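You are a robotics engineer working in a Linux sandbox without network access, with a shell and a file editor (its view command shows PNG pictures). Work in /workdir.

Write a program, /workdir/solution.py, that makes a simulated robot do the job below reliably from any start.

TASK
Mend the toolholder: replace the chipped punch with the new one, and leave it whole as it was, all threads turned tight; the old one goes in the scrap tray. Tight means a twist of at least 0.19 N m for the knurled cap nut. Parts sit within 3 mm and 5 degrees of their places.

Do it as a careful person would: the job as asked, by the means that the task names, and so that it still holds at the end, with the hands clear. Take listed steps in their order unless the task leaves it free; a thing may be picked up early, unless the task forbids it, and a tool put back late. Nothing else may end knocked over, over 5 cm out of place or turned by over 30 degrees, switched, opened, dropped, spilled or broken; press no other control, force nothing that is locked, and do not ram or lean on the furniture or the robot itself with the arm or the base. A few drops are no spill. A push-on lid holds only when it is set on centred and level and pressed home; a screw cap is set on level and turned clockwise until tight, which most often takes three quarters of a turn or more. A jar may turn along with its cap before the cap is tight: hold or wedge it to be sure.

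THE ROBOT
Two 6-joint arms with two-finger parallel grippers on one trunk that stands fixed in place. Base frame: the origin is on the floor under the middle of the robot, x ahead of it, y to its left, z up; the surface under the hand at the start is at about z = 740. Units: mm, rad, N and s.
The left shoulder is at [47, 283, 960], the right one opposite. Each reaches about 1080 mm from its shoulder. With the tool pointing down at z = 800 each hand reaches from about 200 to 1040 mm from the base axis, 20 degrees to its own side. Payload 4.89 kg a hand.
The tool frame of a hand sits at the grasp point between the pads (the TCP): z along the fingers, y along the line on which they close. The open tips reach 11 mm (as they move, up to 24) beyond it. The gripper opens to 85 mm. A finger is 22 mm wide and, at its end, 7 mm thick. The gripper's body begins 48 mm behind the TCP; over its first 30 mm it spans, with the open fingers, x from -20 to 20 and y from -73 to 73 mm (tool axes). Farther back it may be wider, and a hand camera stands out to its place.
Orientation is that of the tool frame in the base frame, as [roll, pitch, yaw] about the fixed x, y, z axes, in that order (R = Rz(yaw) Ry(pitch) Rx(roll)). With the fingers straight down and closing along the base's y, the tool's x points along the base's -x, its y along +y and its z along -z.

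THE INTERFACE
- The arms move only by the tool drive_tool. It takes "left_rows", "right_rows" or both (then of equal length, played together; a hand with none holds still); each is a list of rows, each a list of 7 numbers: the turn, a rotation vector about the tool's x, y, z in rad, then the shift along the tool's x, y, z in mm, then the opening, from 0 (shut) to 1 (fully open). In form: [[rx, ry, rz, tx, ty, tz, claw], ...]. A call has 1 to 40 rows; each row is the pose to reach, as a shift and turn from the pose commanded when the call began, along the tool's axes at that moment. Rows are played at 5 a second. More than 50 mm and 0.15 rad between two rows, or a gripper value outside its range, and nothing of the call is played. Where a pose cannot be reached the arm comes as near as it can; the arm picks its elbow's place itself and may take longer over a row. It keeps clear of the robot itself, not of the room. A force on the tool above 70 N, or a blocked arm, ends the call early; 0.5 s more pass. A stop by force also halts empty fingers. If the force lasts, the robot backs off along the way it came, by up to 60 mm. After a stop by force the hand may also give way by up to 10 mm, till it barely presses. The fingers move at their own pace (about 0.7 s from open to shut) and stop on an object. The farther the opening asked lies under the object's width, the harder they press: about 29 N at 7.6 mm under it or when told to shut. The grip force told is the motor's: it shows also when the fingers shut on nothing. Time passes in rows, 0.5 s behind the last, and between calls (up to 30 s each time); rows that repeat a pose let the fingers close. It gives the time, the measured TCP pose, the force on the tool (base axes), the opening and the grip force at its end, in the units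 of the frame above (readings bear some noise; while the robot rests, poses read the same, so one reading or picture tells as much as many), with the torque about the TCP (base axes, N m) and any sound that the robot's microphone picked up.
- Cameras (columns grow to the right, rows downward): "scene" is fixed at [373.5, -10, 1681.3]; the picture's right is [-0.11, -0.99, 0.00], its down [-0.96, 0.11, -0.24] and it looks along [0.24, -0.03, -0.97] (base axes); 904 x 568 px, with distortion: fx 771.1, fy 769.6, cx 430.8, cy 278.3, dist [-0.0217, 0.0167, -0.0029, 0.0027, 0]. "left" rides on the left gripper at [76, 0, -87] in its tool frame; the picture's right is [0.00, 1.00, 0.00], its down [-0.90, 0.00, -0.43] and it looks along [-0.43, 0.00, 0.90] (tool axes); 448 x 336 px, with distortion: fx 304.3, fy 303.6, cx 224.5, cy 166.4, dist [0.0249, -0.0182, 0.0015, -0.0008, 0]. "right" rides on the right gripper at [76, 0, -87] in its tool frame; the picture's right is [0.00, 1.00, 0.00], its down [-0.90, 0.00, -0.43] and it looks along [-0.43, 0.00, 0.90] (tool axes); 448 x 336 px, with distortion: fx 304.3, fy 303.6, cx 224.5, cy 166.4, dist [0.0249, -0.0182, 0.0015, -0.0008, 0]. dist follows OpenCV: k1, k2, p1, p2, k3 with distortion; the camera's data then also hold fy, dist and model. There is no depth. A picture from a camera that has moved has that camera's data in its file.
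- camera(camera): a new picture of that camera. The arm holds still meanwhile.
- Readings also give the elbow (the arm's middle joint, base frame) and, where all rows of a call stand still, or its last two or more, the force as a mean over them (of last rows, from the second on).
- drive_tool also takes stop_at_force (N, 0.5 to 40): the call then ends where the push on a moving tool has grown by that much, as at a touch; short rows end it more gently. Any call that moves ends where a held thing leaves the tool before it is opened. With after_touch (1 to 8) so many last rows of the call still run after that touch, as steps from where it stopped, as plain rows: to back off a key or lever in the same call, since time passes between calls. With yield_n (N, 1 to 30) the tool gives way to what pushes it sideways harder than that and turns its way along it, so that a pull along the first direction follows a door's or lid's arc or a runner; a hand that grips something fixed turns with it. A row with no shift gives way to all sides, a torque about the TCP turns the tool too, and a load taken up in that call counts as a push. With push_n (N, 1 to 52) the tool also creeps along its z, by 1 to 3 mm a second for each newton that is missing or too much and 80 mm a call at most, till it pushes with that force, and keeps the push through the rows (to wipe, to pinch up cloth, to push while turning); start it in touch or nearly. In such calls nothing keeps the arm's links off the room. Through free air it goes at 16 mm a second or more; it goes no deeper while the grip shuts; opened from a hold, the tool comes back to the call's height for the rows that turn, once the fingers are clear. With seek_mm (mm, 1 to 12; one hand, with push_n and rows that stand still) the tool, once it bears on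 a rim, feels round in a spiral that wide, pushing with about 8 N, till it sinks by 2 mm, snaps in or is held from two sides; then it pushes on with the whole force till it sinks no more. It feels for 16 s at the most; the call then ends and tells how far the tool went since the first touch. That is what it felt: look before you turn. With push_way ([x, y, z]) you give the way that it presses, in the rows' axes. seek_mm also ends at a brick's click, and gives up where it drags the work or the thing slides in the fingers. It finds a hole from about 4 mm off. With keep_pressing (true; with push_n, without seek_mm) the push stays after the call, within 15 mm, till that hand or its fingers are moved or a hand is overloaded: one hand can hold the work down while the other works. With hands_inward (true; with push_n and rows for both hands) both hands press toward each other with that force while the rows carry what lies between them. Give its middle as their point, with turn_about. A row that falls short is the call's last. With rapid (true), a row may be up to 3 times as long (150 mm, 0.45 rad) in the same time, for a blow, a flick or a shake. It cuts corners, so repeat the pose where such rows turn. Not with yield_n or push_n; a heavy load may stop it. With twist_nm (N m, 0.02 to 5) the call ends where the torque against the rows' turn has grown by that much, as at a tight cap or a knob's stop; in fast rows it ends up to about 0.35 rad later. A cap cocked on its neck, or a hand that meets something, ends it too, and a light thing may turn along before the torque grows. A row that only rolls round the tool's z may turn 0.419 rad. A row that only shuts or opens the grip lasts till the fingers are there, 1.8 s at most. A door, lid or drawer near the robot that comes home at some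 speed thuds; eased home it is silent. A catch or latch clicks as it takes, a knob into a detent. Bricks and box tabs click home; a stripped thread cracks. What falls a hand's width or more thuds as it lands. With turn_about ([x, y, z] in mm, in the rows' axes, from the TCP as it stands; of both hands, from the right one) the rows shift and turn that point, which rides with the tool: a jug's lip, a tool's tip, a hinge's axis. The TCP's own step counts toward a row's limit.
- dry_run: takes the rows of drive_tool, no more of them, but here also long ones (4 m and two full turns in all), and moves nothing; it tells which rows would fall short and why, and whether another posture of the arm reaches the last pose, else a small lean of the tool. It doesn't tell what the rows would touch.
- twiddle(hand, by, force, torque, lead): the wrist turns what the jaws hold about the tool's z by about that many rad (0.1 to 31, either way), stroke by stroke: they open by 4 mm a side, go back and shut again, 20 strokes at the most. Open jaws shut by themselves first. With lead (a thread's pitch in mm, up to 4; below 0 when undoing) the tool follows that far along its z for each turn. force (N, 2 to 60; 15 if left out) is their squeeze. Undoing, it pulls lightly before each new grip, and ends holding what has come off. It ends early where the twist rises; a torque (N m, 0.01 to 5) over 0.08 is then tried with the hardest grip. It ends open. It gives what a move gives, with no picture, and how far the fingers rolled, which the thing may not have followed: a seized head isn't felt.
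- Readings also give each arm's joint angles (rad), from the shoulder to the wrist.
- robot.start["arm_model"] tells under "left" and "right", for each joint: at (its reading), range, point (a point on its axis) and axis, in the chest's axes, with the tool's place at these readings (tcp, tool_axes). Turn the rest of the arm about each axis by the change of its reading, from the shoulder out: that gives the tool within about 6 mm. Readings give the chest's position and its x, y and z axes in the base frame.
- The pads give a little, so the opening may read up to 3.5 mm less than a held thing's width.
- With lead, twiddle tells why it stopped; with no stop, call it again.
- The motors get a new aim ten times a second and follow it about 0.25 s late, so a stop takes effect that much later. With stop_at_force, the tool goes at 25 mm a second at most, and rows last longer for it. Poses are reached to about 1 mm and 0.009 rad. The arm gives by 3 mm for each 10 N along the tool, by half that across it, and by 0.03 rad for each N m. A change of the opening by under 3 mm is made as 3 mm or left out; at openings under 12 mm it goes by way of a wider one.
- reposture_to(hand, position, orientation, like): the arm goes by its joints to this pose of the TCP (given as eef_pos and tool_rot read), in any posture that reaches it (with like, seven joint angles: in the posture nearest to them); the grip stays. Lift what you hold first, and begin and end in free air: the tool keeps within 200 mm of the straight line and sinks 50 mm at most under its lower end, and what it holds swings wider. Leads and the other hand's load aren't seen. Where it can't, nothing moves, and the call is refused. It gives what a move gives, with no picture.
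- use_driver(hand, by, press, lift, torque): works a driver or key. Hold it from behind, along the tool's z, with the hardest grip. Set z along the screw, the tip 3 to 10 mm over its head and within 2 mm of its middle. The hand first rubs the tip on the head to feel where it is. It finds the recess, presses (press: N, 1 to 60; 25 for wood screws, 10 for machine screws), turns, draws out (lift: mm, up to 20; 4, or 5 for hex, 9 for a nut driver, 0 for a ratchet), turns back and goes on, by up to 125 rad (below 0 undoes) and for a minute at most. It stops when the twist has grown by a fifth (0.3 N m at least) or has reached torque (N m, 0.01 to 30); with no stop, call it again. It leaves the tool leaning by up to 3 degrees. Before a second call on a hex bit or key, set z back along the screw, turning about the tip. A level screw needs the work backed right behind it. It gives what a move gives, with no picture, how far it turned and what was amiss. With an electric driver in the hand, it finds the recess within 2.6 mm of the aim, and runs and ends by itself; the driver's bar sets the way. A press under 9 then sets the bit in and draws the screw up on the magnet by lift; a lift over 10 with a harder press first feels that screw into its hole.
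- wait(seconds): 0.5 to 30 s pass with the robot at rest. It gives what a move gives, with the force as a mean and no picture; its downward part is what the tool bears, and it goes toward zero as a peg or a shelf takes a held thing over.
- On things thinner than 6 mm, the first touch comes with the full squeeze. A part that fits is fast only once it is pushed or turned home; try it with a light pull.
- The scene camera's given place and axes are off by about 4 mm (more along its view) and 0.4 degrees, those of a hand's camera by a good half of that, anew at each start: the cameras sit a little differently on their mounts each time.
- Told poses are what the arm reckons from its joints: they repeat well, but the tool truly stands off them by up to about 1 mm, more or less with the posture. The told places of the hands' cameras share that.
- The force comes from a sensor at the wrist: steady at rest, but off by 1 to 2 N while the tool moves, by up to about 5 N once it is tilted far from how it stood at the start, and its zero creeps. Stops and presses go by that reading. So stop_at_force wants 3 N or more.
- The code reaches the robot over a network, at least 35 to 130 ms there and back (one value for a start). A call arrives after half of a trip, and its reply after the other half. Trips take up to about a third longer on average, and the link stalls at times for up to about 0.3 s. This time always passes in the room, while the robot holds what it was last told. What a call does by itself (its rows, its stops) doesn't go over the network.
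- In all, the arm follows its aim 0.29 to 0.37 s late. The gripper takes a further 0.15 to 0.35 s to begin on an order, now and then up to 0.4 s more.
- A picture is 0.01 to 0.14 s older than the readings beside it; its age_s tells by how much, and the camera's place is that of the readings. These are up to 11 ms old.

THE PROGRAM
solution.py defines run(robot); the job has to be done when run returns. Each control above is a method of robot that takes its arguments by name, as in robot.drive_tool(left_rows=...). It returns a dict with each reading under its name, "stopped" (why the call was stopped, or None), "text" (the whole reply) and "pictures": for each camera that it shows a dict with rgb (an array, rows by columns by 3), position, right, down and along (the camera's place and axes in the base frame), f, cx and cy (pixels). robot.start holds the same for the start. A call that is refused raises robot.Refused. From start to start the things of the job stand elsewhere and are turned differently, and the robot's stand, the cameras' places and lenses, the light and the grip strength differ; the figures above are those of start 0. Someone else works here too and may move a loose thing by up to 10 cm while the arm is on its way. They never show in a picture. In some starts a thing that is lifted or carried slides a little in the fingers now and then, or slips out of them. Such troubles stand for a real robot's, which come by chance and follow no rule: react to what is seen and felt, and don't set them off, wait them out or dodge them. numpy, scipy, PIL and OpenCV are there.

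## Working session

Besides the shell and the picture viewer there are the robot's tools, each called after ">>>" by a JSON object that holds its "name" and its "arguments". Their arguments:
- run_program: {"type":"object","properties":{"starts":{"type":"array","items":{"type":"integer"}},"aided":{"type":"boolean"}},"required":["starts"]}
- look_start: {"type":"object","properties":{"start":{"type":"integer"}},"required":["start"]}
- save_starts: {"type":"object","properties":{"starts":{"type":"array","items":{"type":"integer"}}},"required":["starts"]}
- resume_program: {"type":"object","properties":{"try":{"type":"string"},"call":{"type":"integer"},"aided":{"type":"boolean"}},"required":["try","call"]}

Start 0 reads:
clock: 0.0
left_eef_pos: [505.5, 241.5, 1092.6]
left_tool_rot: [3.142, 0.0, 3.141]
left_force: [0.0, 0.0, 0.0]
left_ft_torque: [0.0, 0.0, 0.0]
left_width: 85.1
left_finger_force: 0.1
left_joint angles: [0.098, -0.066, 0.0, 1.763, 1.696, 1.571, 0.098]
left_elbow: [31.1, 416.0, 1384.0]
right_eef_pos: [612.9, -230.1, 1027.8]
right_tool_rot: [-3.142, 0.0, -3.141]
right_force: [0.0, 0.0, 0.0]
right_ft_torque: [0.0, 0.0, 0.0]
right_width: 85.1
right_finger_force: 0.0
right_joint angles: [0.099, 0.216, 0.0, 1.627, 1.843, 1.571, 0.099]
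right_elbow: [149.9, -404.1, 1375.0]
chest position: [-0.1, 0.1, 960.1]
chest axes: [[1.0, 0.0, 0.0], [0.0, 1.0, 0.0], [0.0, 0.0, 1.0]]
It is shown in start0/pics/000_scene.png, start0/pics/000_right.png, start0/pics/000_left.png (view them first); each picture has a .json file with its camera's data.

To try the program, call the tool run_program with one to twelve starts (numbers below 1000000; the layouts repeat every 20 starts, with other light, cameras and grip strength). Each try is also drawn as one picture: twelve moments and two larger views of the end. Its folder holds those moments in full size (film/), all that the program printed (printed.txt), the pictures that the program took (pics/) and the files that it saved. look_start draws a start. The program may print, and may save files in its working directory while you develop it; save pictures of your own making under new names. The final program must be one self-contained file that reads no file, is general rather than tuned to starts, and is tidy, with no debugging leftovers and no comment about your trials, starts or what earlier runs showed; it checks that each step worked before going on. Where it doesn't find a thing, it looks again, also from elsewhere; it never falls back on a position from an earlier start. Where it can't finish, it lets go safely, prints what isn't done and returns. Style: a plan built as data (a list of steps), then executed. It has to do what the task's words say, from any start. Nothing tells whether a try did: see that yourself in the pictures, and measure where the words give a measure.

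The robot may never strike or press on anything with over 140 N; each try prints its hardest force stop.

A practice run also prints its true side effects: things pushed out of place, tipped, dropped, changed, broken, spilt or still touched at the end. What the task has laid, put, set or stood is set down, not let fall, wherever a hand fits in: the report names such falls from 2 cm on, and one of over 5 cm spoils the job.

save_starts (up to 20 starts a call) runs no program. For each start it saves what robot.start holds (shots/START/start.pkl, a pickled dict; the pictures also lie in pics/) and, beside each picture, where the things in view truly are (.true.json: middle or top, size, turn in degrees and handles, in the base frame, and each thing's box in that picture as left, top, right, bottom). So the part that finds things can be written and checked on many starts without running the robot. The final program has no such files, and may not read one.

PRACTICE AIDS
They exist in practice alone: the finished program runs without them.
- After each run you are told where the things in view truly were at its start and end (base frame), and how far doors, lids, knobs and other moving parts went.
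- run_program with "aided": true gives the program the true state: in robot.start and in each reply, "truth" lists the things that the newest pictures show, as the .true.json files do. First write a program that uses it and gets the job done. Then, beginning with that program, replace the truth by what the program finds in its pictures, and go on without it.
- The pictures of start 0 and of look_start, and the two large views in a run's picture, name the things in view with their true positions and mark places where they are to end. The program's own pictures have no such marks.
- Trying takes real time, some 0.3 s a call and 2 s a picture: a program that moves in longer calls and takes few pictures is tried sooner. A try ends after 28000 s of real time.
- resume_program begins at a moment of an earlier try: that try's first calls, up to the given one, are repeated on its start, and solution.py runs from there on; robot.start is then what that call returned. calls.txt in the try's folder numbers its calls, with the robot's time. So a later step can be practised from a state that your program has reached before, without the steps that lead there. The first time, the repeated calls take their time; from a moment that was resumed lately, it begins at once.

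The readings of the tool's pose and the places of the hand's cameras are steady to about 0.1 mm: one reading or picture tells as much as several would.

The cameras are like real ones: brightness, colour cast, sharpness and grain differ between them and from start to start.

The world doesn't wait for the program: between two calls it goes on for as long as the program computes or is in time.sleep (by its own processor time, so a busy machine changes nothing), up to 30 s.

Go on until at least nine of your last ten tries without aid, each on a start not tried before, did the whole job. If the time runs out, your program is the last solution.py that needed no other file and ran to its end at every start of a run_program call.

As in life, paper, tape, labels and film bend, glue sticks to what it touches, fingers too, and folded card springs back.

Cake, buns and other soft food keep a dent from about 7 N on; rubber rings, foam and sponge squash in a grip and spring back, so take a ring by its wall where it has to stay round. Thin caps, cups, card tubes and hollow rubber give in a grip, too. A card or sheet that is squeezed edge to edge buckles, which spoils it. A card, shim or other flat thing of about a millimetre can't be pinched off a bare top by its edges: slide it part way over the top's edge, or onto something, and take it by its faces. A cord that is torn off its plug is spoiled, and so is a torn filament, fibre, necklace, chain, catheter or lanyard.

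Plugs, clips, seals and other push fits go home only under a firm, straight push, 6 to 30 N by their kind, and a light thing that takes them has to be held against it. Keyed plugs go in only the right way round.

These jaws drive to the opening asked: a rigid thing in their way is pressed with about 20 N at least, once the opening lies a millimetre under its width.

```bash
cd /workdir; ls -laR . | head -50; for f in start0/pics/*.json; do echo $f; cat $f; echo; done; nproc; free -g; python3 -c "import cv2, scipy, numpy; print(cv2.__version__, scipy.__version__, numpy.__version__)"; pip list 2>/dev/null
```

```text
.:
total 16
drwxr-xr-x  4 agent agent 4096 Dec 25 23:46 .
drwxr-xr-x 22 root  root  4096 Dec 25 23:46 ..
drwxr-xr-x  2 agent agent 4096 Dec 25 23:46 pics
drwxr-xr-x  3 agent agent 4096 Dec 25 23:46 start0

./pics:
total 8
drwxr-xr-x 2 agent agent 4096 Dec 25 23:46 .
drwxr-xr-x 4 agent agent 4096 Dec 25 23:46 ..

./start0:
total 12
drwxr-xr-x 3 agent agent 4096 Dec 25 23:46 .
drwxr-xr-x 4 agent agent 4096 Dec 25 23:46 ..
drwxr-xr-x 2 agent agent 4096 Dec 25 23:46 pics

./start0/pics:
total 1196
drwxr-xr-x 2 agent agent   4096 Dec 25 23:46 .
drwxr-xr-x 3 agent agent   4096 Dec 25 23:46 ..
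-rw-r--r-- 1 agent agent    272 Jan  1  1970 000_left.json
-rw-r--r-- 1 agent agent 225588 Jan  1  1970 000_left.png
-rw-r--r-- 1 agent agent    270 Jan  1  1970 000_right.json
-rw-r--r-- 1 agent agent 224254 Jan  1  1970 000_right.png
-rw-r--r-- 1 agent agent    275 Jan  1  1970 000_scene.json
-rw-r--r-- 1 agent agent 748508 Jan  1  1970 000_scene.png
start0/pics/000_left.json
{"position": [429.5, 241.9, 1180.3], "right": [0.0014, 1.0, -0.0008], "down": [0.9028, -0.001, 0.4301], "along": [0.4301, -0.0013, -0.9028], "f": 304.3, "cx": 224.5, "cy": 166.4, "fy": 303.6, "dist": [0.0249, -0.0182, 0.0015, -0.0008, 0], "model": "radial", "age_s": 0.09}
start0/pics/000_right.json
{"position": [536.6, -229.9, 1115.2], "right": [0.001, 1.0, 0.0], "down": [0.9023, -0.0008, 0.4311], "along": [0.4311, -0.0004, -0.9023], "f": 304.3, "cx": 224.5, "cy": 166.4, "fy": 303.6, "dist": [0.0249, -0.0182, 0.0015, -0.0008, 0], "model": "radial", "age_s": 0.117}
start0/pics/000_scene.json
{"position": [373.5, -10.0, 1681.3], "right": [-0.1103, -0.9939, 0.0], "down": [-0.9639, 0.1069, -0.244], "along": [0.2425, -0.0269, -0.9698], "f": 771.1, "cx": 430.8, "cy": 278.3, "fy": 769.6, "dist": [-0.0217, 0.0167, -0.0029, 0.0027, 0], "model": "radial", "age_s": 0.107}
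2
               total        used        free      shared  buff/cache   available
Mem:               3           0           3           0           0           3
Swap:              0           0           0
4.12.0 1.16.1 2.3.5
```

View /workdir/start0/pics/000_scene.png

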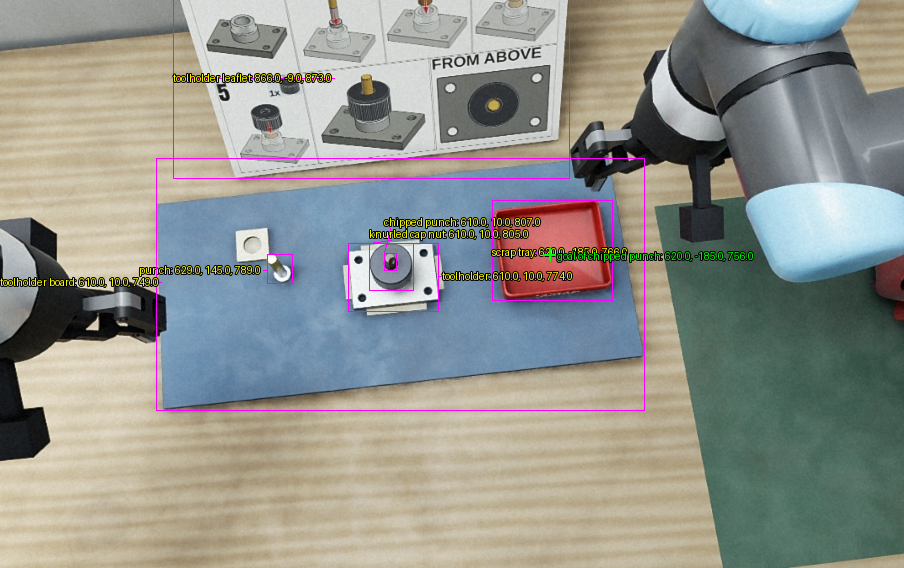

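View /workdir/start0/pics/000_right.png

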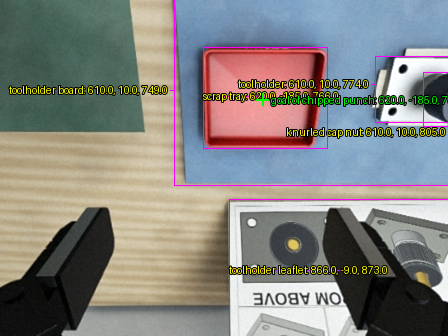

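View /workdir/start0/pics/000_left.png

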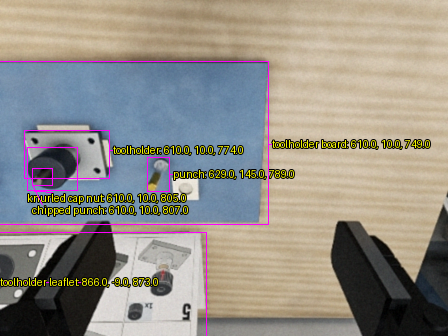

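>>> {"name": "save_starts", "arguments": {"starts": [0,1,2,3,4,5,6,7,8,9,10,11,12,13,14,15,16,17,18,19]}}

```text
shots/0: start.pkl, pics/000_scene.true.json, pics/000_right.true.json, pics/000_left.true.json
shots/1: start.pkl, pics/000_scene.true.json, pics/000_right.true.json, pics/000_left.true.json
shots/2: start.pkl, pics/000_scene.true.json, pics/000_right.true.json, pics/000_left.true.json
shots/3: start.pkl, pics/000_scene.true.json, pics/000_right.true.json, pics/000_left.true.json
shots/4: start.pkl, pics/000_scene.true.json, pics/000_right.true.json, pics/000_left.true.json
shots/5: start.pkl, pics/000_scene.true.json, pics/000_right.true.json, pics/000_left.true.json
shots/6: start.pkl, pics/000_scene.true.json, pics/000_right.true.json, pics/000_left.true.json
shots/7: start.pkl, pics/000_scene.true.json, pics/000_right.true.json, pics/000_left.true.json
shots/8: start.pkl, pics/000_scene.true.json, pics/000_right.true.json, pics/000_left.true.json
shots/9: start.pkl, pics/000_scene.true.json, pics/000_right.true.json, pics/000_left.true.json
shots/10: start.pkl, pics/000_scene.true.json, pics/000_right.true.json, pics/000_left.true.json
shots/11: start.pkl, pics/000_scene.true.json, pics/000_right.true.json, pics/000_left.true.json
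shots/12: start.pkl, pics/000_scene.true.json, pics/000_right.true.json, pics/000_left.true.json
shots/13: start.pkl, pics/000_scene.true.json, pics/000_right.true.json, pics/000_left.true.json
shots/14: start.pkl, pics/000_scene.true.json, pics/000_right.true.json, pics/000_left.true.json
shots/15: start.pkl, pics/000_scene.true.json, pics/000_right.true.json, pics/000_left.true.json
shots/16: start.pkl, pics/000_scene.true.json, pics/000_right.true.json, pics/000_left.true.json
shots/17: start.pkl, pics/000_scene.true.json, pics/000_right.true.json, pics/000_left.true.json
shots/18: start.pkl, pics/000_scene.true.json, pics/000_right.true.json, pics/000_left.true.json
shots/19: start.pkl, pics/000_scene.true.json, pics/000_right.true.json, pics/000_left.true.json
```

```bash
cd /workdir; ls shots/0 shots/0/pics; cat shots/0/pics/000_scene.true.json; echo; python3 -c "
import pickle
d=pickle.load(open('shots/0/start.pkl','rb'))
for k,v in d.items():
    if k=='pictures':
        for c,p in v.items(): print(c,{a:(b if a!='rgb' else b.shape) for a,b in p.items()})
    else: print(k,repr(v))
"
```

```text
shots/0:
pics
start.pkl

shots/0/pics:
000_left.json
000_left.png
000_left.true.json
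000_right.json
000_right.png
000_right.true.json
000_scene.json
000_scene.png
000_scene.true.json
{"time_s": 0.0, "things": [{"name": "punch", "centre": [629.0, 145.0, 789.0], "size": [21.0, 21.0, 74.0], "yaw": 171.0, "tilt": 0, "foot_top_z": [752.0, 826.0], "box": [267, 254, 292, 283]}, {"name": "knurled cap nut", "centre": [610.0, 10.0, 805.0], "size": [49.0, 49.0, 33.0], "yaw": -90.0, "tilt": 0, "foot_top_z": [788.0, 821.0], "box": [369, 243, 413, 290]}, {"name": "chipped punch", "centre": [610.0, 10.0, 807.0], "size": [21.0, 21.0, 74.0], "yaw": -90.0, "tilt": 0, "foot_top_z": [770.0, 844.0], "box": [384, 253, 396, 270]}, {"name": "holder scrap", "top": [620.0, -185.0, 756.0], "size": [124.0, 104.0], "yaw": -90.0}, {"name": "scrap tray", "centre": [620.0, -185.0, 766.0], "size": [130.0, 110.0, 28.0], "yaw": -90.0, "tilt": 0, "foot_top_z": [752.0, 780.0], "box": [492, 200, 612, 300]}, {"name": "toolholder", "centre": [610.0, 10.0, 774.0], "size": [104.0, 72.0, 44.0], "yaw": -90.0, "tilt": 0, "foot_top_z": [752.0, 796.0], "box": [348, 243, 438, 311]}, {"name": "toolholder board", "centre": [610.0, 10.0, 749.0], "size": [580.0, 260.0, 19.0], "yaw": -90.0, "tilt": 0, "foot_top_z": [740.0, 759.0], "box": [156, 158, 644, 410]}, {"name": "toolholder leaflet", "centre": [866.0, -9.0, 873.0], "size": [420.0, 193.0, 265.0], "yaw": -89.0, "tilt": 0, "foot_top_z": [740.0, 1005.0], "box": [173, -22, 569, 178]}]}
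stopped None
text 'clock: 0.0\nleft_eef_pos: [505.5, 241.5, 1092.6]\nleft_tool_rot: [3.142, 0.0, 3.141]\nleft_force: [0.0, 0.0, 0.0]\nleft_ft_torque: [0.0, 0.0, 0.0]\nleft_width: 85.1\nleft_finger_force: 0.1\nleft_joint angles: [0.098, -0.066, 0.0, 1.763, 1.696, 1.571, 0.098]\nleft_elbow: [31.1, 416.0, 1384.0]\nright_eef_pos: [612.9, -230.1, 1027.8]\nright_tool_rot: [-3.142, 0.0, -3.141]\nright_force: [0.0, 0.0, 0.0]\nright_ft_torque: [0.0, 0.0, 0.0]\nright_width: 85.1\nright_finger_force: 0.0\nright_joint angles: [0.099, 0.216, 0.0, 1.627, 1.843, 1.571, 0.099]\nright_elbow: [149.9, -404.1, 1375.0]\nchest position: [-0.1, 0.1, 960.1]\nchest axes: [[1.0, 0.0, 0.0], [0.0, 1.0, 0.0], [0.0, 0.0, 1.0]]'
clock 0.0
left_eef_pos [505.5, 241.5, 1092.6]
left_tool_rot [3.142, 0.0, 3.141]
left_force [0.0, 0.0, 0.0]
left_ft_torque [0.0, 0.0, 0.0]
left_width 85.1
left_finger_force 0.1
left_joint angles [0.098, -0.066, 0.0, 1.763, 1.696, 1.571, 0.098]
left_elbow [31.1, 416.0, 1384.0]
right_eef_pos [612.9, -230.1, 1027.8]
right_tool_rot [-3.142, 0.0, -3.141]
right_force [0.0, 0.0, 0.0]
right_ft_torque [0.0, 0.0, 0.0]
right_width 85.1
right_finger_force 0.0
right_joint angles [0.099, 0.216, 0.0, 1.627, 1.843, 1.571, 0.099]
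right_elbow [149.9, -404.1, 1375.0]
chest position [-0.1, 0.1, 960.1]
chest axes [[1.0, 0.0, 0.0], [0.0, 1.0, 0.0], [0.0, 0.0, 1.0]]
scene {'position': array([ 373.5,  -10. , 1681.3]), 'right': array([-0.1103, -0.9939,  0.    ]), 'down': array([-0.9639,  0.1069, -0.244 ]), 'along': array([ 0.2425, -0.0269, -0.9698]), 'f': 771.1, 'cx': 430.8, 'cy': 278.3, 'fy': 769.6, 'dist': array([-0.0217,  0.0167, -0.0029,  0.0027,  0.    ]), 'model': 'radial', 'age_s': 0.107, 'rgb': (568, 904, 3)}
right {'position': array([ 536.6, -229.9, 1115.2]), 'right': array([0.001, 1.   , 0.   ]), 'down': array([ 9.023e-01, -8.000e-04,  4.311e-01]), 'along': array([ 4.311e-01, -4.000e-04, -9.023e-01]), 'f': 304.3, 'cx': 224.5, 'cy': 166.4, 'fy': 303.6, 'dist': array([ 0.0249, -0.0182,  0.0015, -0.0008,  0.    ]), 'model': 'radial', 'age_s': 0.117, 'rgb': (336, 448, 3)}
left {'position': array([ 429.5,  241.9, 1180.3]), 'right': array([ 1.4e-03,  1.0e+00, -8.0e-04]), 'down': array([ 0.9028, -0.001 ,  0.4301]), 'along': array([ 0.4301, -0.0013, -0.9028]), 'f': 304.3, 'cx': 224.5, 'cy': 166.4, 'fy': 303.6, 'dist': array([ 0.0249, -0.0182,  0.0015, -0.0008,  0.    ]), 'model': 'radial', 'age_s': 0.09, 'rgb': (336, 448, 3)}
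arm_model {'left': {'at': [0.09774, -0.06597, 0.0, 1.76313, 1.69646, 1.57045, 0.09739], 'range': [[-2.96706, 2.96706], [-1.65806, 1.95477], [0.0, 0.0], [0.03491, 2.86234], [-1.15192, 4.76475], [-2.96706, 2.96706], [-3.05433, 3.05433]], 'point': [[60.0, 420.0, 0.0], [46.5, 282.7, 0.0], [46.5, 282.7, 0.0], [31.4, 415.8, 424.1], [418.4, 377.8, 374.7], [406.0, 251.4, 374.7], [505.5, 241.6, 274.7]], 'axis': [[0.0, 0.0, -1.0], [0.0976, 0.9952, 0.0], [0.0, 0.0, 0.0], [0.0976, 0.9952, 0.0], [-0.0976, -0.9952, 0.0], [0.9952, -0.0976, -0.0006], [0.0006, 0.0002, 1.0]], 'slides': [False, False, False, False, False, False, False], 'tcp': [505.4, 241.6, 132.6], 'tool_axes': [[-1.0, 0.0004, 0.0006], [0.0004, 1.0, -0.0002], [-0.0006, -0.0002, -1.0]]}, 'right': {'at': [0.09948, 0.21625, 0.0, 1.62647, 1.84307, 1.57045, 0.09931], 'range': [[-2.96706, 2.96706], [-1.65806, 1.95477], [0.0, 0.0], [0.03491, 2.86234], [-1.15192, 4.76475], [-2.96706, 2.96706], [-3.05433, 3.05433]], 'point': [[60.0, -420.0, 0.0], [46.3, -282.7, 0.0], [46.3, -282.7, 0.0], [150.0, -404.0, 415.1], [525.8, -366.5, 309.8], [513.2, -240.1, 309.8], [612.7, -230.2, 209.9]], 'axis': [[0.0, 0.0, 1.0], [-0.0993, 0.9951, 0.0], [0.0, 0.0, 0.0], [-0.0993, 0.9951, 0.0], [0.0993, -0.9951, 0.0], [-0.9951, -0.0993, -0.0004], [0.0004, 0.0003, -1.0]], 'slides': [False, False, False, False, False, False, False], 'tcp': [612.8, -230.1, 67.8], 'tool_axes': [[-1.0, -0.0002, -0.0004], [-0.0002, 1.0, 0.0003], [0.0004, 0.0003, -1.0]]}}
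```

```bash
cd /workdir; mkdir -p dev; cat > dev/mont.py <<'E'
import pickle,cv2,numpy as np
ims=[]
for s in range(20):
    d=pickle.load(open(f'shots/{s}/start.pkl','rb'))
    im=np.array(d['pictures']['scene']['rgb'])[:,:,::-1].copy()
    print(s,im.shape,d['left_eef_pos'],d['right_eef_pos'],d['pictures']['scene']['position'],d['pictures']['scene']['f'])
    im=cv2.resize(im,(678,426),interpolation=cv2.INTER_AREA)
    cv2.putText(im,str(s),(5,25),0,0.9,(0,0,255),2)
    ims.append(im)
for k in range(0,20,6):
    g=ims[k:k+6]
    while len(g)<6: g.append(np.zeros_like(ims[0]))
    cv2.imwrite(f'dev/m{k//6}.png',np.vstack([np.hstack(g[i:i+2]) for i in (0,2,4)]))
E
python3 dev/mont.py
```

```text
0 (568, 904, 3) [505.5, 241.5, 1092.6] [612.9, -230.1, 1027.8] [ 373.5  -10.  1681.3] 771.1
1 (568, 904, 3) [529.7, 268.6, 1066.4] [596.6, -271.0, 1096.1] [ 430.9   -3.4 1706.4] 707.5
2 (568, 904, 3) [552.9, 89.6, 1006.0] [612.6, -461.4, 1056.5] [ 320.3 -169.1 1650. ] 771.1
3 (568, 904, 3) [653.9, 372.8, 1080.5] [621.7, -188.5, 1031.7] [ 554.9   60.1 1698.1] 751.6
4 (568, 904, 3) [570.8, 329.8, 1049.4] [696.3, -242.2, 1020.7] [ 213.5   85.3 2021.8] 771.1
5 (568, 904, 3) [621.1, 393.8, 1092.6] [544.6, -133.7, 1001.1] [ 421.9  178.1 1715.8] 771.1
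6 (568, 904, 3) [561.4, 199.7, 1086.5] [698.2, -388.6, 1034.2] [ 377.8 -258.3 1664.3] 720.1
7 (568, 904, 3) [576.9, 214.2, 1005.2] [592.9, -429.8, 1033.2] [ 413.4 -188.4 1683.2] 700.3
8 (568, 904, 3) [557.9, 348.7, 1033.0] [581.4, -224.1, 1060.7] [ 390.1  -11.5 1678.4] 753.9
9 (568, 904, 3) [691.9, 313.5, 1043.4] [619.8, -242.1, 1008.0] [ 209.5  391.1 1558.5] 771.1
10 (568, 904, 3) [641.6, 282.5, 1013.0] [535.3, -166.5, 1087.5] [ 287.   -15.3 1651.9] 771.1
11 (568, 904, 3) [654.2, 282.8, 1100.3] [528.1, -188.8, 1047.5] [ 446.    69.2 1683.7] 771.1
12 (568, 904, 3) [667.5, 326.0, 994.6] [603.0, -206.6, 1064.8] [ 361.   180.2 1662.4] 771.1
13 (568, 904, 3) [623.0, 352.1, 1024.7] [519.8, -210.1, 1044.8] [ 373.8    6.6 1716.7] 768.8
14 (568, 904, 3) [547.9, 119.4, 1044.1] [593.9, -317.8, 1100.0] [ 367.3  -99.1 1691. ] 771.1
15 (568, 904, 3) [598.9, 234.7, 1028.3] [517.0, -215.7, 1039.5] [ 328.9  -61.2 1677. ] 771.1
16 (568, 904, 3) [664.7, 334.3, 1040.9] [537.6, -158.6, 1016.4] [ 285.3  162.5 1664. ] 771.1
17 (568, 904, 3) [647.1, 300.7, 1011.1] [605.0, -207.8, 1043.6] [ 224.8  227.  2005.8] 771.1
18 (568, 904, 3) [529.2, 274.2, 1013.2] [582.2, -301.8, 1096.9] [ 401.4   81.6 1687.3] 771.1
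19 (568, 904, 3) [526.1, 385.7, 1013.1] [531.5, -178.0, 1031.0] [ 220.2  -96.3 1968.4] 771.1
```

View /workdir/dev/m0.png

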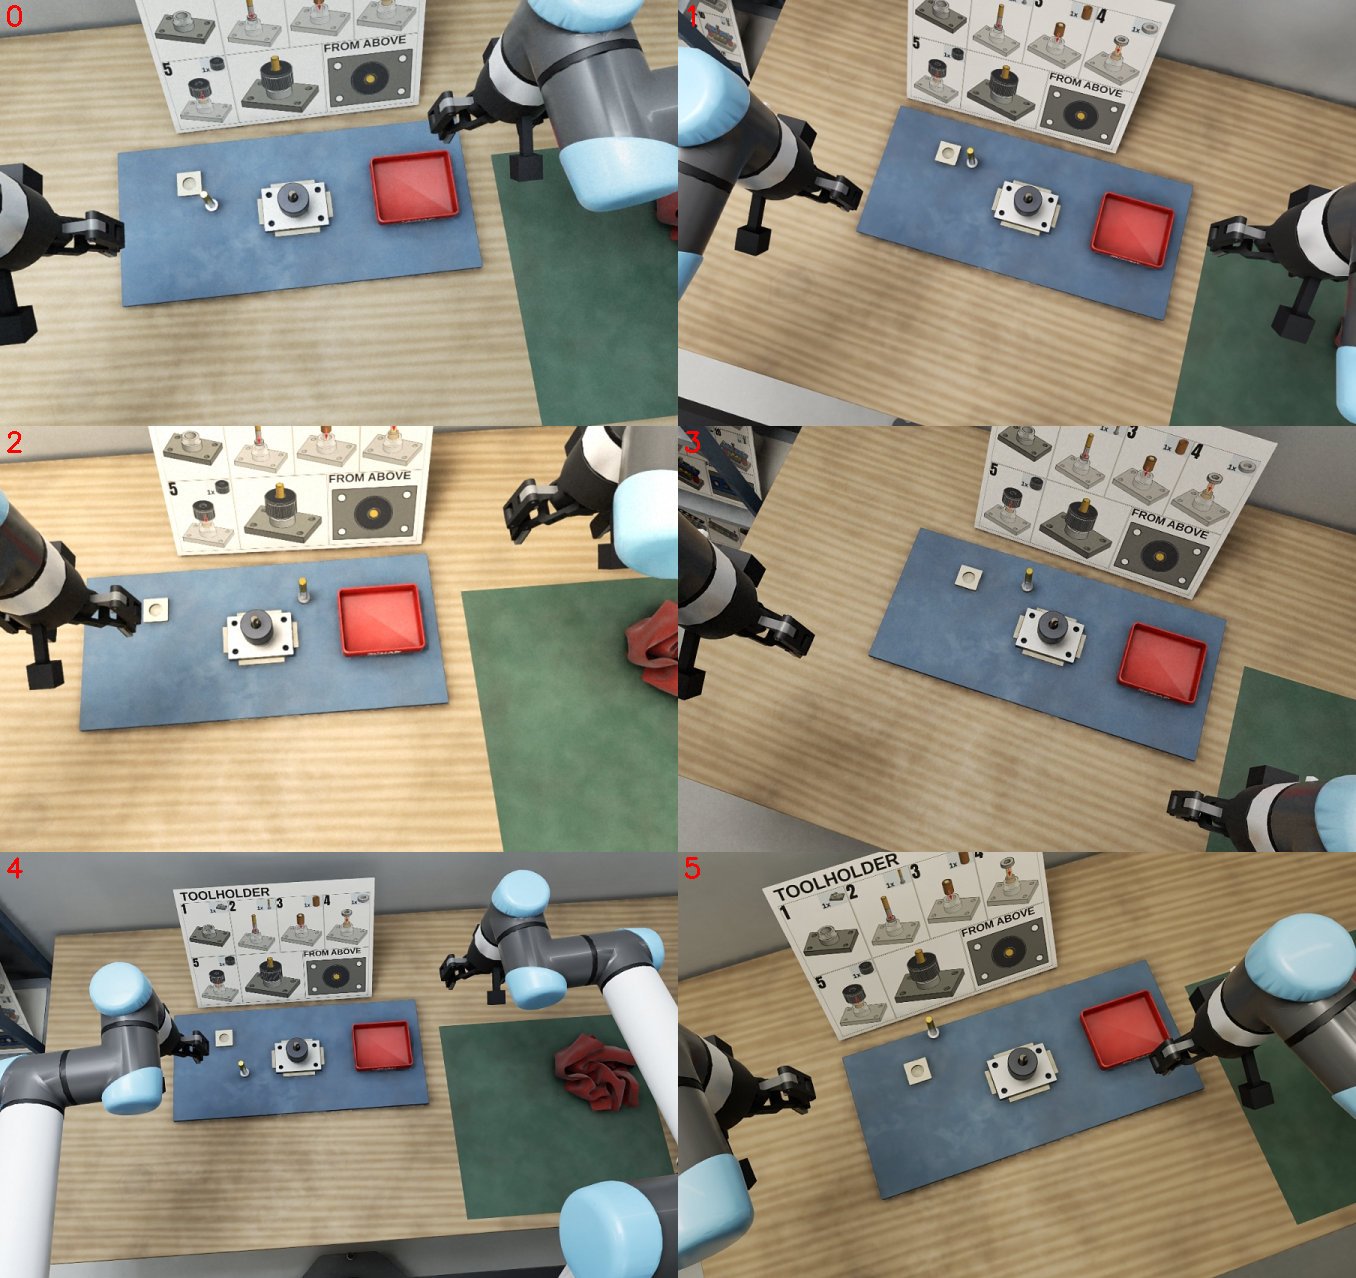

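View /workdir/dev/m1.png

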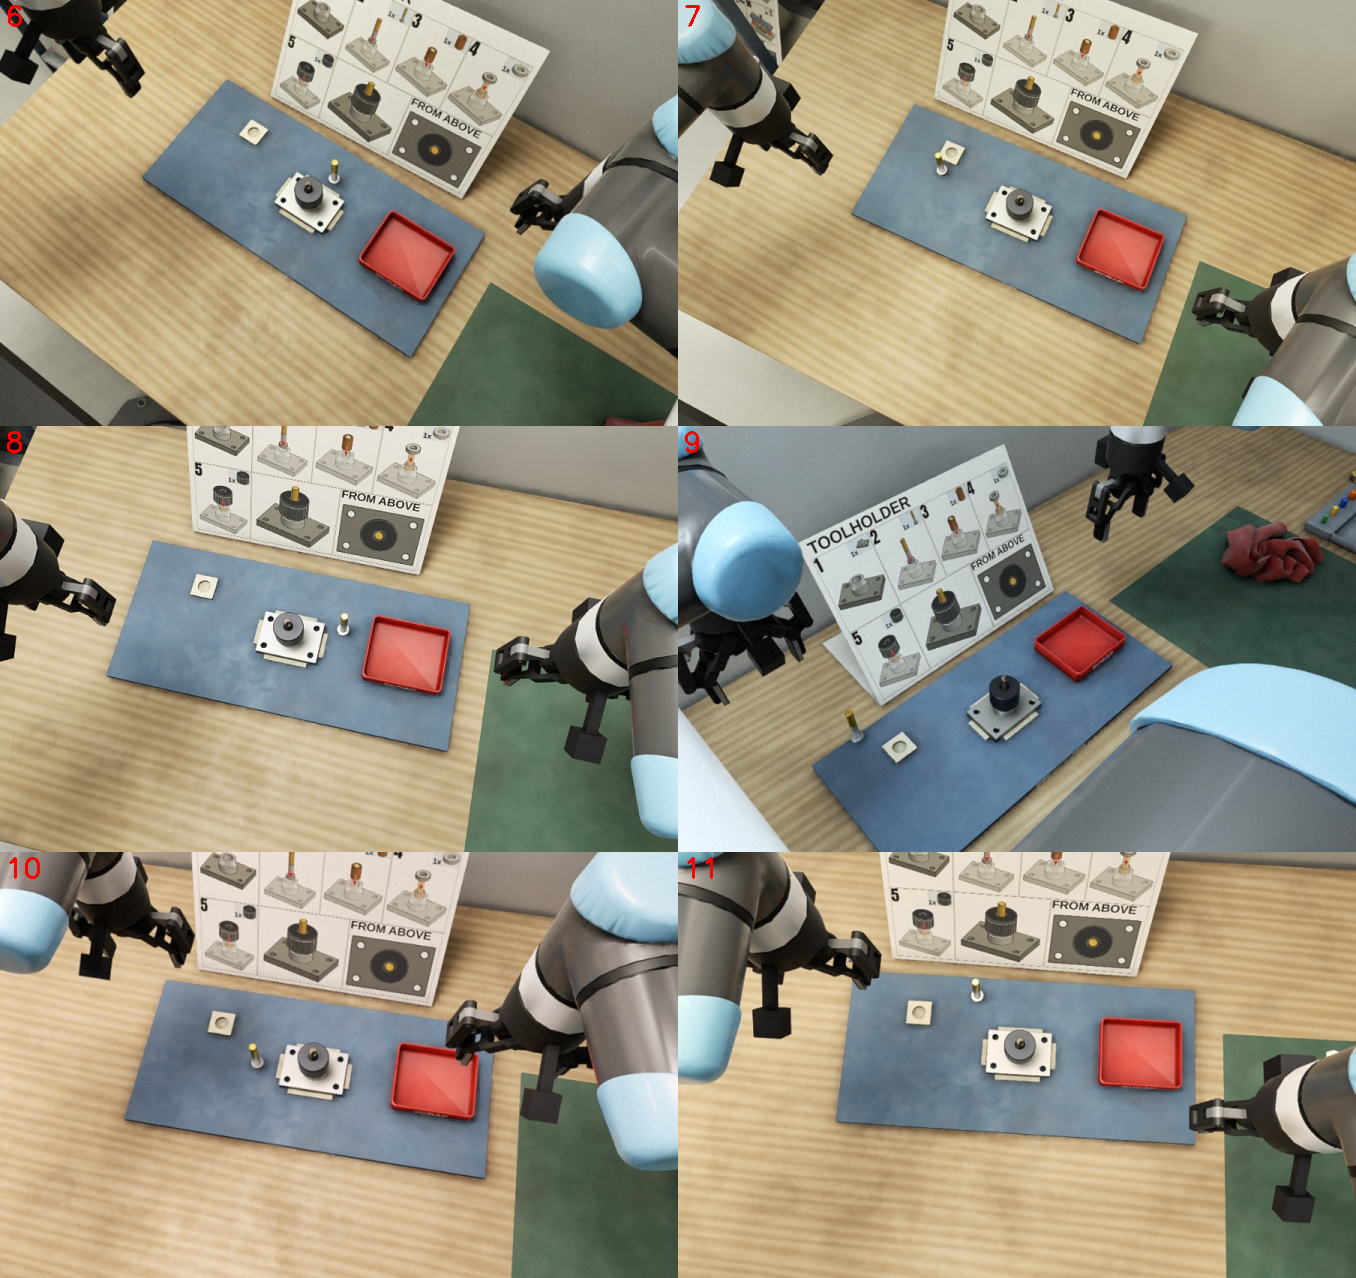

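View /workdir/dev/m2.png

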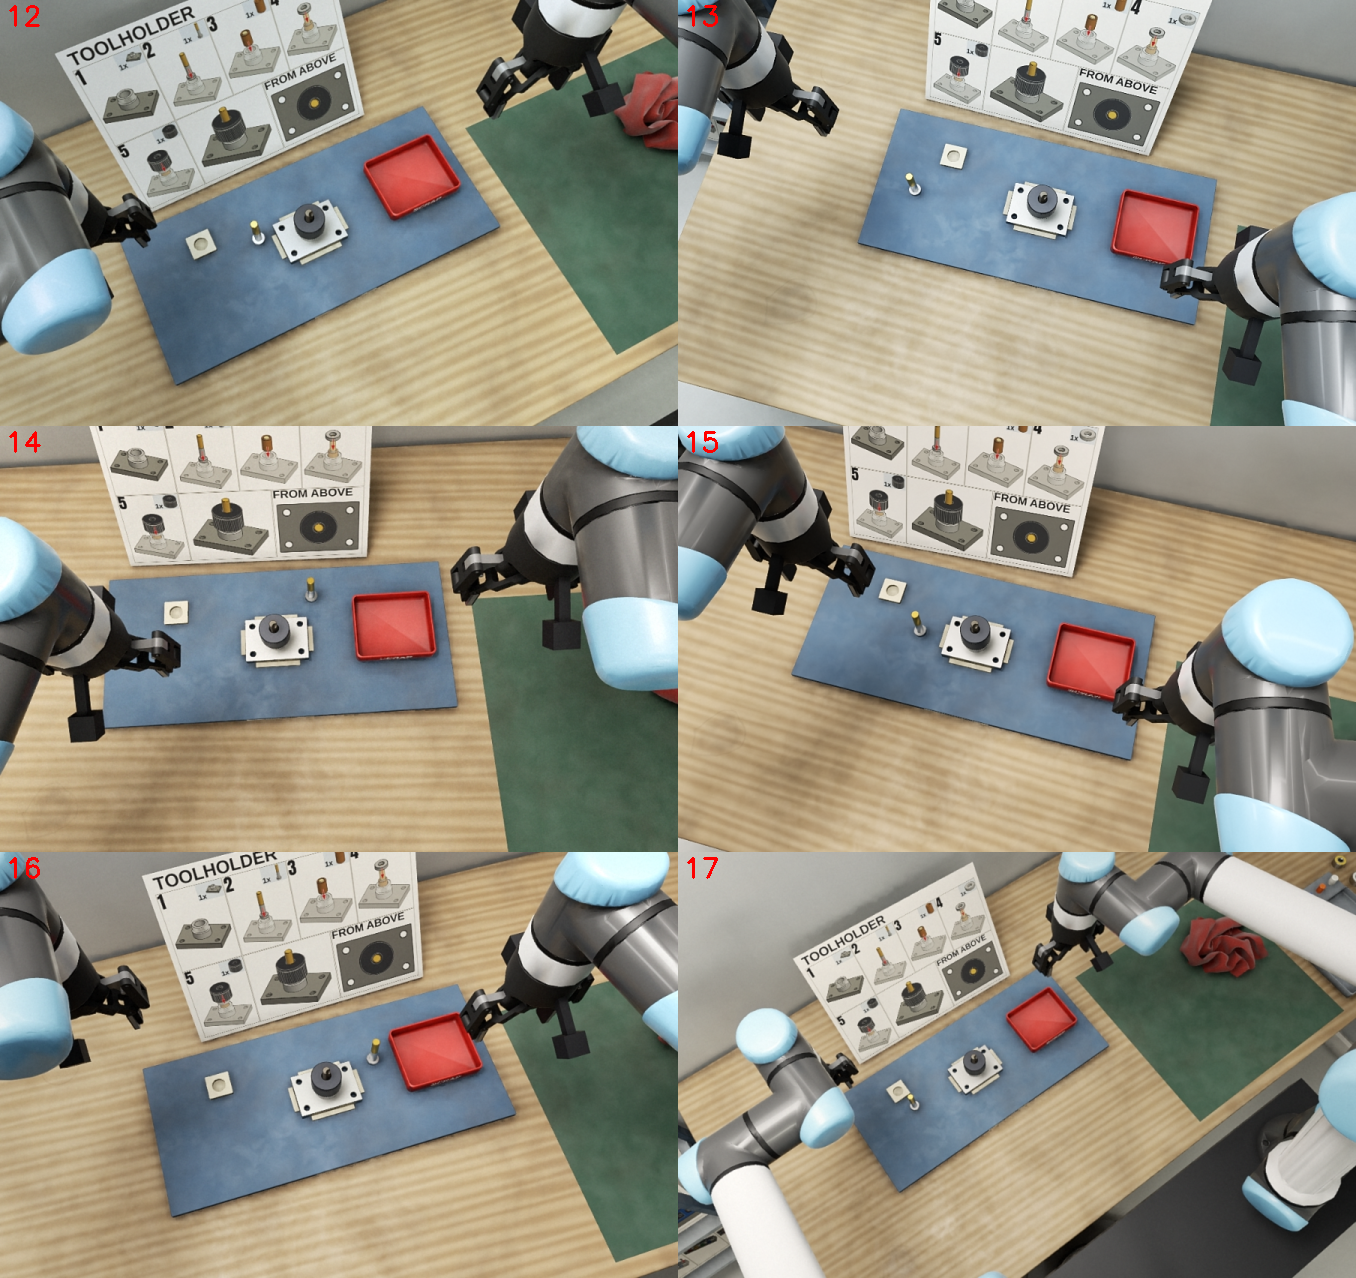

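```bash
cd /workdir; python3 -c "
import json
for s in range(20):
    T={}
    for c in ('scene','left','right'):
        for t in json.load(open(f'shots/{s}/pics/000_{c}.true.json'))['things']: T[t['name']]=t
    print(s)
    for n,t in sorted(T.items()):
        if n!='holder scrap': print('   ',n,[int(x) for x in t.get('centre',t.get('top'))],[int(x) for x in t['size']],t['yaw'],t.get('foot_top_z'))
"
```

```text
0
    chipped punch [610, 10, 807] [21, 21, 74] -90.0 [770.0, 844.0]
    knurled cap nut [610, 10, 805] [49, 49, 33] -90.0 [788.0, 821.0]
    punch [629, 145, 789] [21, 21, 74] 171.0 [752.0, 826.0]
    scrap tray [620, -185, 766] [130, 110, 28] -90.0 [752.0, 780.0]
    toolholder [610, 10, 774] [104, 72, 44] -90.0 [752.0, 796.0]
    toolholder board [610, 10, 749] [580, 260, 19] -90.0 [740.0, 759.0]
    toolholder leaflet [866, -9, 873] [420, 193, 265] -89.0 [740.0, 1005.0]
1
    chipped punch [660, 10, 807] [21, 21, 74] -90.0 [770.0, 844.0]
    knurled cap nut [660, 10, 805] [49, 49, 33] -90.0 [788.0, 821.0]
    punch [715, 131, 789] [21, 21, 74] 31.0 [752.0, 826.0]
    scrap tray [670, -185, 766] [130, 110, 28] -90.0 [752.0, 780.0]
    toolholder [660, 10, 774] [104, 72, 44] -90.0 [752.0, 796.0]
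    toolholder board [660, 10, 749] [580, 260, 19] -90.0 [740.0, 759.0]
2
    chipped punch [610, -90, 807] [21, 21, 74] -90.0 [770.0, 844.0]Traceback (most recent call last):
  File "<string>", line 9, in <module>
    if n!='holder scrap': print('   ',n,[int(x) for x in t.get('centre',t.get('top'))],[int(x) for x in t['size']],t['yaw'],t.get('foot_top_z'))
                                                                                                        ~^^^^^^^^
KeyError: 'size'
```

```bash
cd /workdir; python3 -c "
import json
for s in range(20):
    T={}
    for c in ('scene','left','right'):
        for t in json.load(open(f'shots/{s}/pics/000_{c}.true.json'))['things']: T[t['name']]=t
    print(s,end=' ')
    for n in ('toolholder','punch','scrap tray','toolholder leaflet'):
        t=T.get(n)
        if t: print(n[:8],[int(x) for x in t.get('centre',t.get('top'))],t['yaw'],end=' | ')
    print([n for n in T if n not in ('toolholder','punch','scrap tray','toolholder leaflet','holder scrap','chipped punch','knurled cap nut','toolholder board')])
"
python3 -c "
import cv2
im=cv2.imread('shots/12/pics/000_scene.png')
cv2.imwrite('dev/z.png',cv2.resize(im[0:290,60:500],None,fx=3,fy=3,interpolation=cv2.INTER_CUBIC))
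"
```

```text
0 toolhold [610, 10, 774] -90.0 | punch [629, 145, 789] 171.0 | scrap tr [620, -185, 766] -90.0 | toolhold [866, -9, 873] -89.0 | []
1 toolhold [660, 10, 774] -90.0 | punch [715, 131, 789] 31.0 | scrap tr [670, -185, 766] -90.0 | []
2 toolhold [610, -90, 774] -90.0 | punch [673, -165, 789] 19.0 | scrap tr [620, -285, 766] -90.0 | toolhold [863, -166, 873] -91.0 | ['cloth']
3 toolhold [860, 60, 774] -90.0 | punch [937, 125, 789] 66.0 | scrap tr [870, -135, 766] -90.0 | []
4 toolhold [660, 110, 774] -90.0 | punch [631, 234, 789] -125.0 | scrap tr [670, -85, 766] -90.0 | toolhold [904, 133, 873] -90.0 | ['cloth']
5 toolhold [660, 60, 774] -90.0 | punch [778, 183, 789] 158.0 | scrap tr [670, -135, 766] -90.0 | []
6 toolhold [660, -40, 774] -90.0 | punch [725, -50, 789] -1.0 | scrap tr [670, -235, 766] -90.0 | ['cloth']
7 toolhold [710, -90, 774] -90.0 | punch [729, 80, 789] -56.0 | scrap tr [720, -285, 766] -90.0 | ['cloth']
8 toolhold [660, 110, 774] -90.0 | punch [694, 26, 789] 117.0 | scrap tr [670, -85, 766] -90.0 | []
9 toolhold [610, 10, 774] -90.0 | punch [732, 219, 789] 76.0 | scrap tr [620, -185, 766] -90.0 | toolhold [859, -58, 873] -90.0 | []
10 toolhold [610, 60, 774] -90.0 | punch [609, 155, 789] 45.0 | scrap tr [620, -135, 766] -90.0 | toolhold [865, 88, 873] -91.0 | []
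11 toolhold [660, 60, 774] -90.0 | punch [755, 135, 789] -53.0 | scrap tr [670, -135, 766] -90.0 | toolhold [911, 76, 873] -91.0 | []
12 toolhold [660, 60, 774] -90.0 | punch [687, 141, 789] -97.0 | scrap tr [670, -135, 766] -90.0 | toolhold [916, 84, 873] -89.0 | []
13 toolhold [660, 10, 774] -90.0 | punch [644, 229, 789] 102.0 | scrap tr [670, -185, 766] -90.0 | []
14 toolhold [660, -40, 774] -90.0 | punch [736, -102, 789] 27.0 | scrap tr [670, -235, 766] -90.0 | toolhold [910, 4, 873] -91.0 | []
15 toolhold [660, 60, 774] -90.0 | punch [659, 160, 789] -121.0 | scrap tr [670, -135, 766] -90.0 | toolhold [918, 141, 873] -88.0 | []
16 toolhold [610, 60, 774] -90.0 | punch [641, -33, 789] 50.0 | scrap tr [620, -135, 766] -90.0 | toolhold [866, 35, 873] -88.0 | []
17 toolhold [610, 10, 774] -90.0 | punch [620, 168, 789] -17.0 | scrap tr [620, -185, 766] -90.0 | toolhold [870, 4, 873] -92.0 | []
18 toolhold [610, 10, 774] -90.0 | punch [775, 205, 771] -17.0 | scrap tr [620, -185, 766] -90.0 | []
19 toolhold [660, 110, 774] -90.0 | punch [751, 330, 789] 174.0 | scrap tr [670, -85, 766] -90.0 | []
```

View /workdir/dev/z.png

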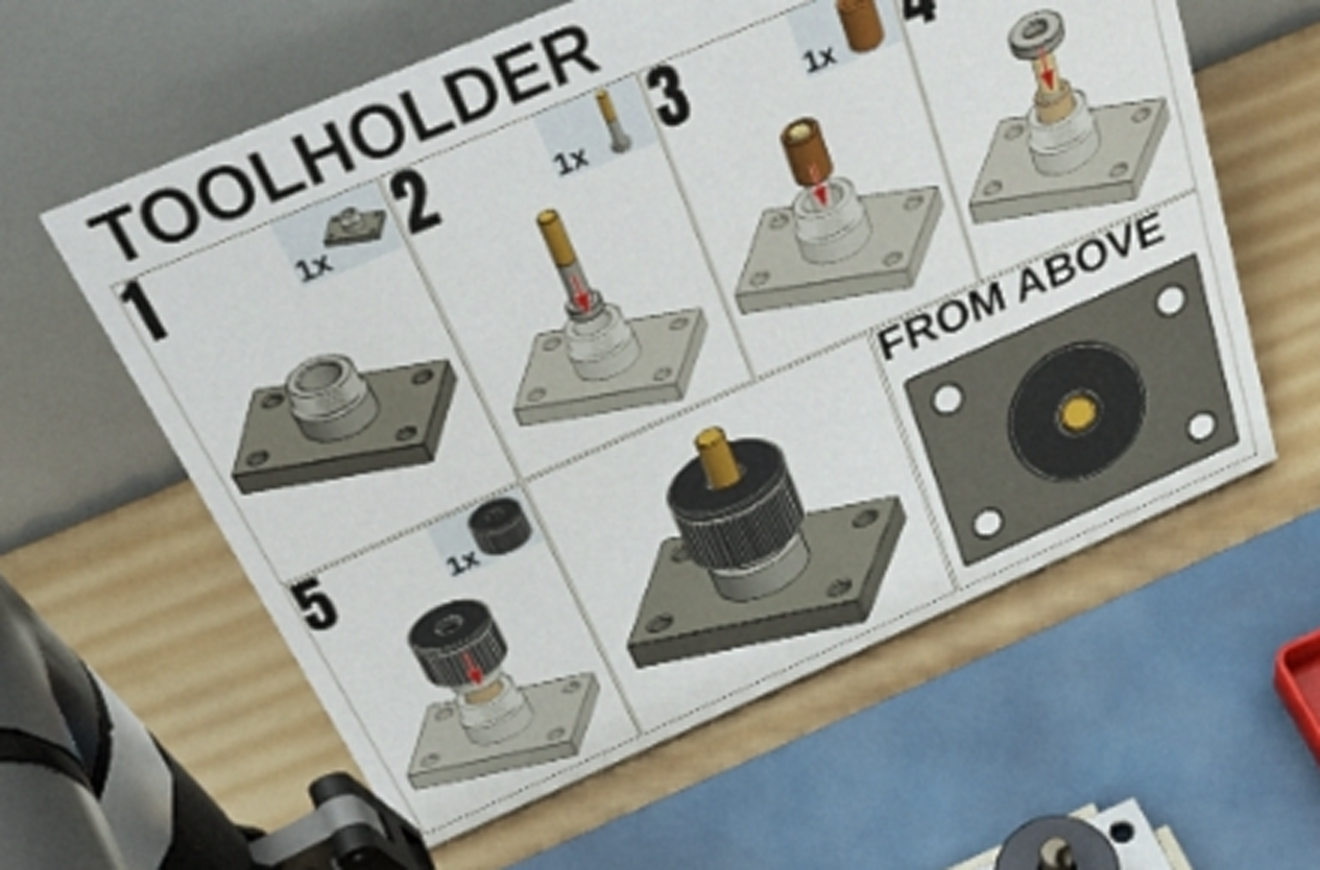

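```bash
cd /workdir; python3 -c "
import json
for s in (5,9,18,19):
    for c in ('scene','left','right'):
        for t in json.load(open(f'shots/{s}/pics/000_{c}.true.json'))['things']:
            if t['name']=='punch': print(s,c,t)
"
python3 -c "
import cv2,numpy as np
a=cv2.imread('shots/18/pics/000_scene.png');b=cv2.imread('shots/19/pics/000_scene.png')
cv2.imwrite('dev/z.png',np.vstack([a,b]))
"
```

```text
5 scene {'name': 'punch', 'centre': [778.0, 183.0, 789.0], 'size': [21.0, 21.0, 74.0], 'yaw': 158.0, 'tilt': 0, 'foot_top_z': [752.0, 826.0], 'box': [330, 219, 349, 250]}
5 left {'name': 'punch', 'centre': [778.0, 183.0, 789.0], 'size': [21.0, 21.0, 74.0], 'yaw': 158.0, 'tilt': 0, 'foot_top_z': [752.0, 826.0], 'box': [64, 177, 96, 212]}
5 right {'name': 'punch', 'centre': [778.0, 183.0, 789.0], 'size': [21.0, 21.0, 74.0], 'yaw': 158.0, 'tilt': 0, 'foot_top_z': [752.0, 826.0], 'box': [441, 256, 455, 276]}
9 scene {'name': 'punch', 'centre': [732.0, 219.0, 789.0], 'size': [21.0, 21.0, 74.0], 'yaw': 76.0, 'tilt': 0, 'foot_top_z': [752.0, 826.0], 'box': [223, 378, 249, 424]}
9 left {'name': 'punch', 'centre': [732.0, 219.0, 789.0], 'size': [21.0, 21.0, 74.0], 'yaw': 76.0, 'tilt': 0, 'foot_top_z': [752.0, 826.0], 'box': [130, 114, 160, 148]}
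9 right {'name': 'punch', 'centre': [732.0, 219.0, 789.0], 'size': [21.0, 21.0, 74.0], 'yaw': 76.0, 'tilt': 0, 'foot_top_z': [752.0, 826.0]}
18 scene {'name': 'punch', 'centre': [775.0, 205.0, 771.0], 'size': [21.0, 21.0, 74.0], 'yaw': -17.0, 'tilt': 49, 'foot_top_z': [738.0, 805.0], 'box': [205, 214, 242, 271]}
18 left {'name': 'punch', 'centre': [775.0, 205.0, 771.0], 'size': [21.0, 21.0, 74.0], 'yaw': -17.0, 'tilt': 49, 'foot_top_z': [738.0, 805.0], 'box': [169, 242, 185, 299]}
18 right {'name': 'punch', 'centre': [775.0, 205.0, 771.0], 'size': [21.0, 21.0, 74.0], 'yaw': -17.0, 'tilt': 49, 'foot_top_z': [738.0, 805.0]}
19 scene {'name': 'punch', 'centre': [751.0, 330.0, 789.0], 'size': [21.0, 21.0, 74.0], 'yaw': 174.0, 'tilt': 0, 'foot_top_z': [752.0, 826.0], 'box': [351, 182, 363, 211]}
19 left {'name': 'punch', 'centre': [751.0, 330.0, 789.0], 'size': [21.0, 21.0, 74.0], 'yaw': 174.0, 'tilt': 0, 'foot_top_z': [752.0, 826.0], 'box': [176, 244, 195, 294]}
19 right {'name': 'punch', 'centre': [751.0, 330.0, 789.0], 'size': [21.0, 21.0, 74.0], 'yaw': 174.0, 'tilt': 0, 'foot_top_z': [752.0, 826.0]}
```

View /workdir/dev/z.png

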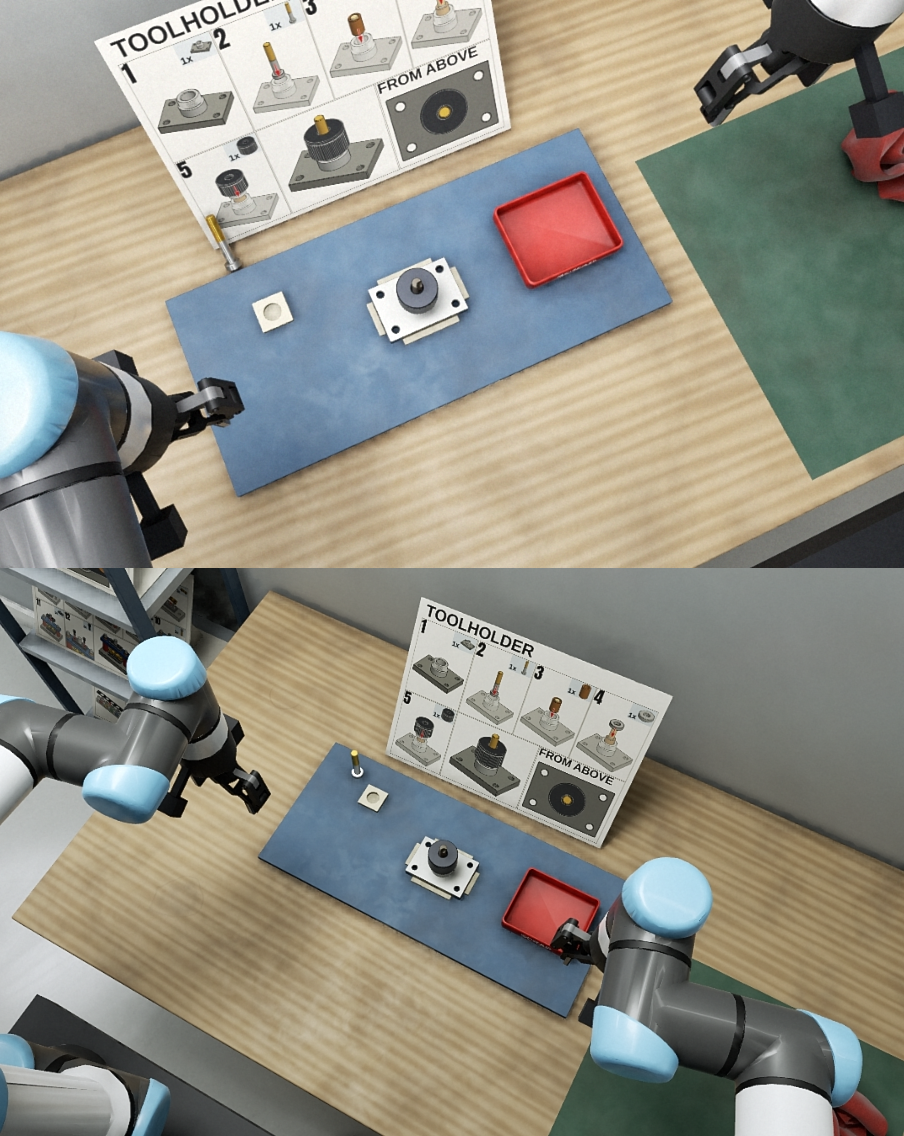

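>>> {"name": "look_start", "arguments": {"start": 18}}

```text
clock: 0.0
left_eef_pos: [529.2, 274.2, 1013.2]
left_tool_rot: [-3.14, 0.0, -3.14]
left_force: [0.0, 0.0, 0.0]
left_ft_torque: [0.0, 0.0, 0.0]
left_width: 85.1
left_finger_force: 0.0
left_joint angles: [0.024, 0.007, 0.0, 1.901, 1.908, 1.569, 0.026]
left_elbow: [63.1, 413.1, 1385.0]
right_eef_pos: [582.2, -301.8, 1096.9]
right_tool_rot: [3.141, 0.0, 3.141]
right_force: [0.0, 0.0, 0.0]
right_ft_torque: [0.0, 0.0, 0.0]
right_width: 85.1
right_finger_force: 0.0
right_joint angles: [-0.031, 0.068, 0.0, 1.618, 1.686, 1.571, -0.031]
right_elbow: [89.0, -414.1, 1384.1]
chest position: [0.1, -0.0, 959.9]
chest axes: [[1.0, 0.0004, 0.0], [-0.0004, 1.0, 0.0], [0.0, 0.0, 1.0]]
pictures: runs/002_start18/pics/000_scene.png, runs/002_start18/pics/000_right.png, runs/002_start18/pics/000_left.png
```

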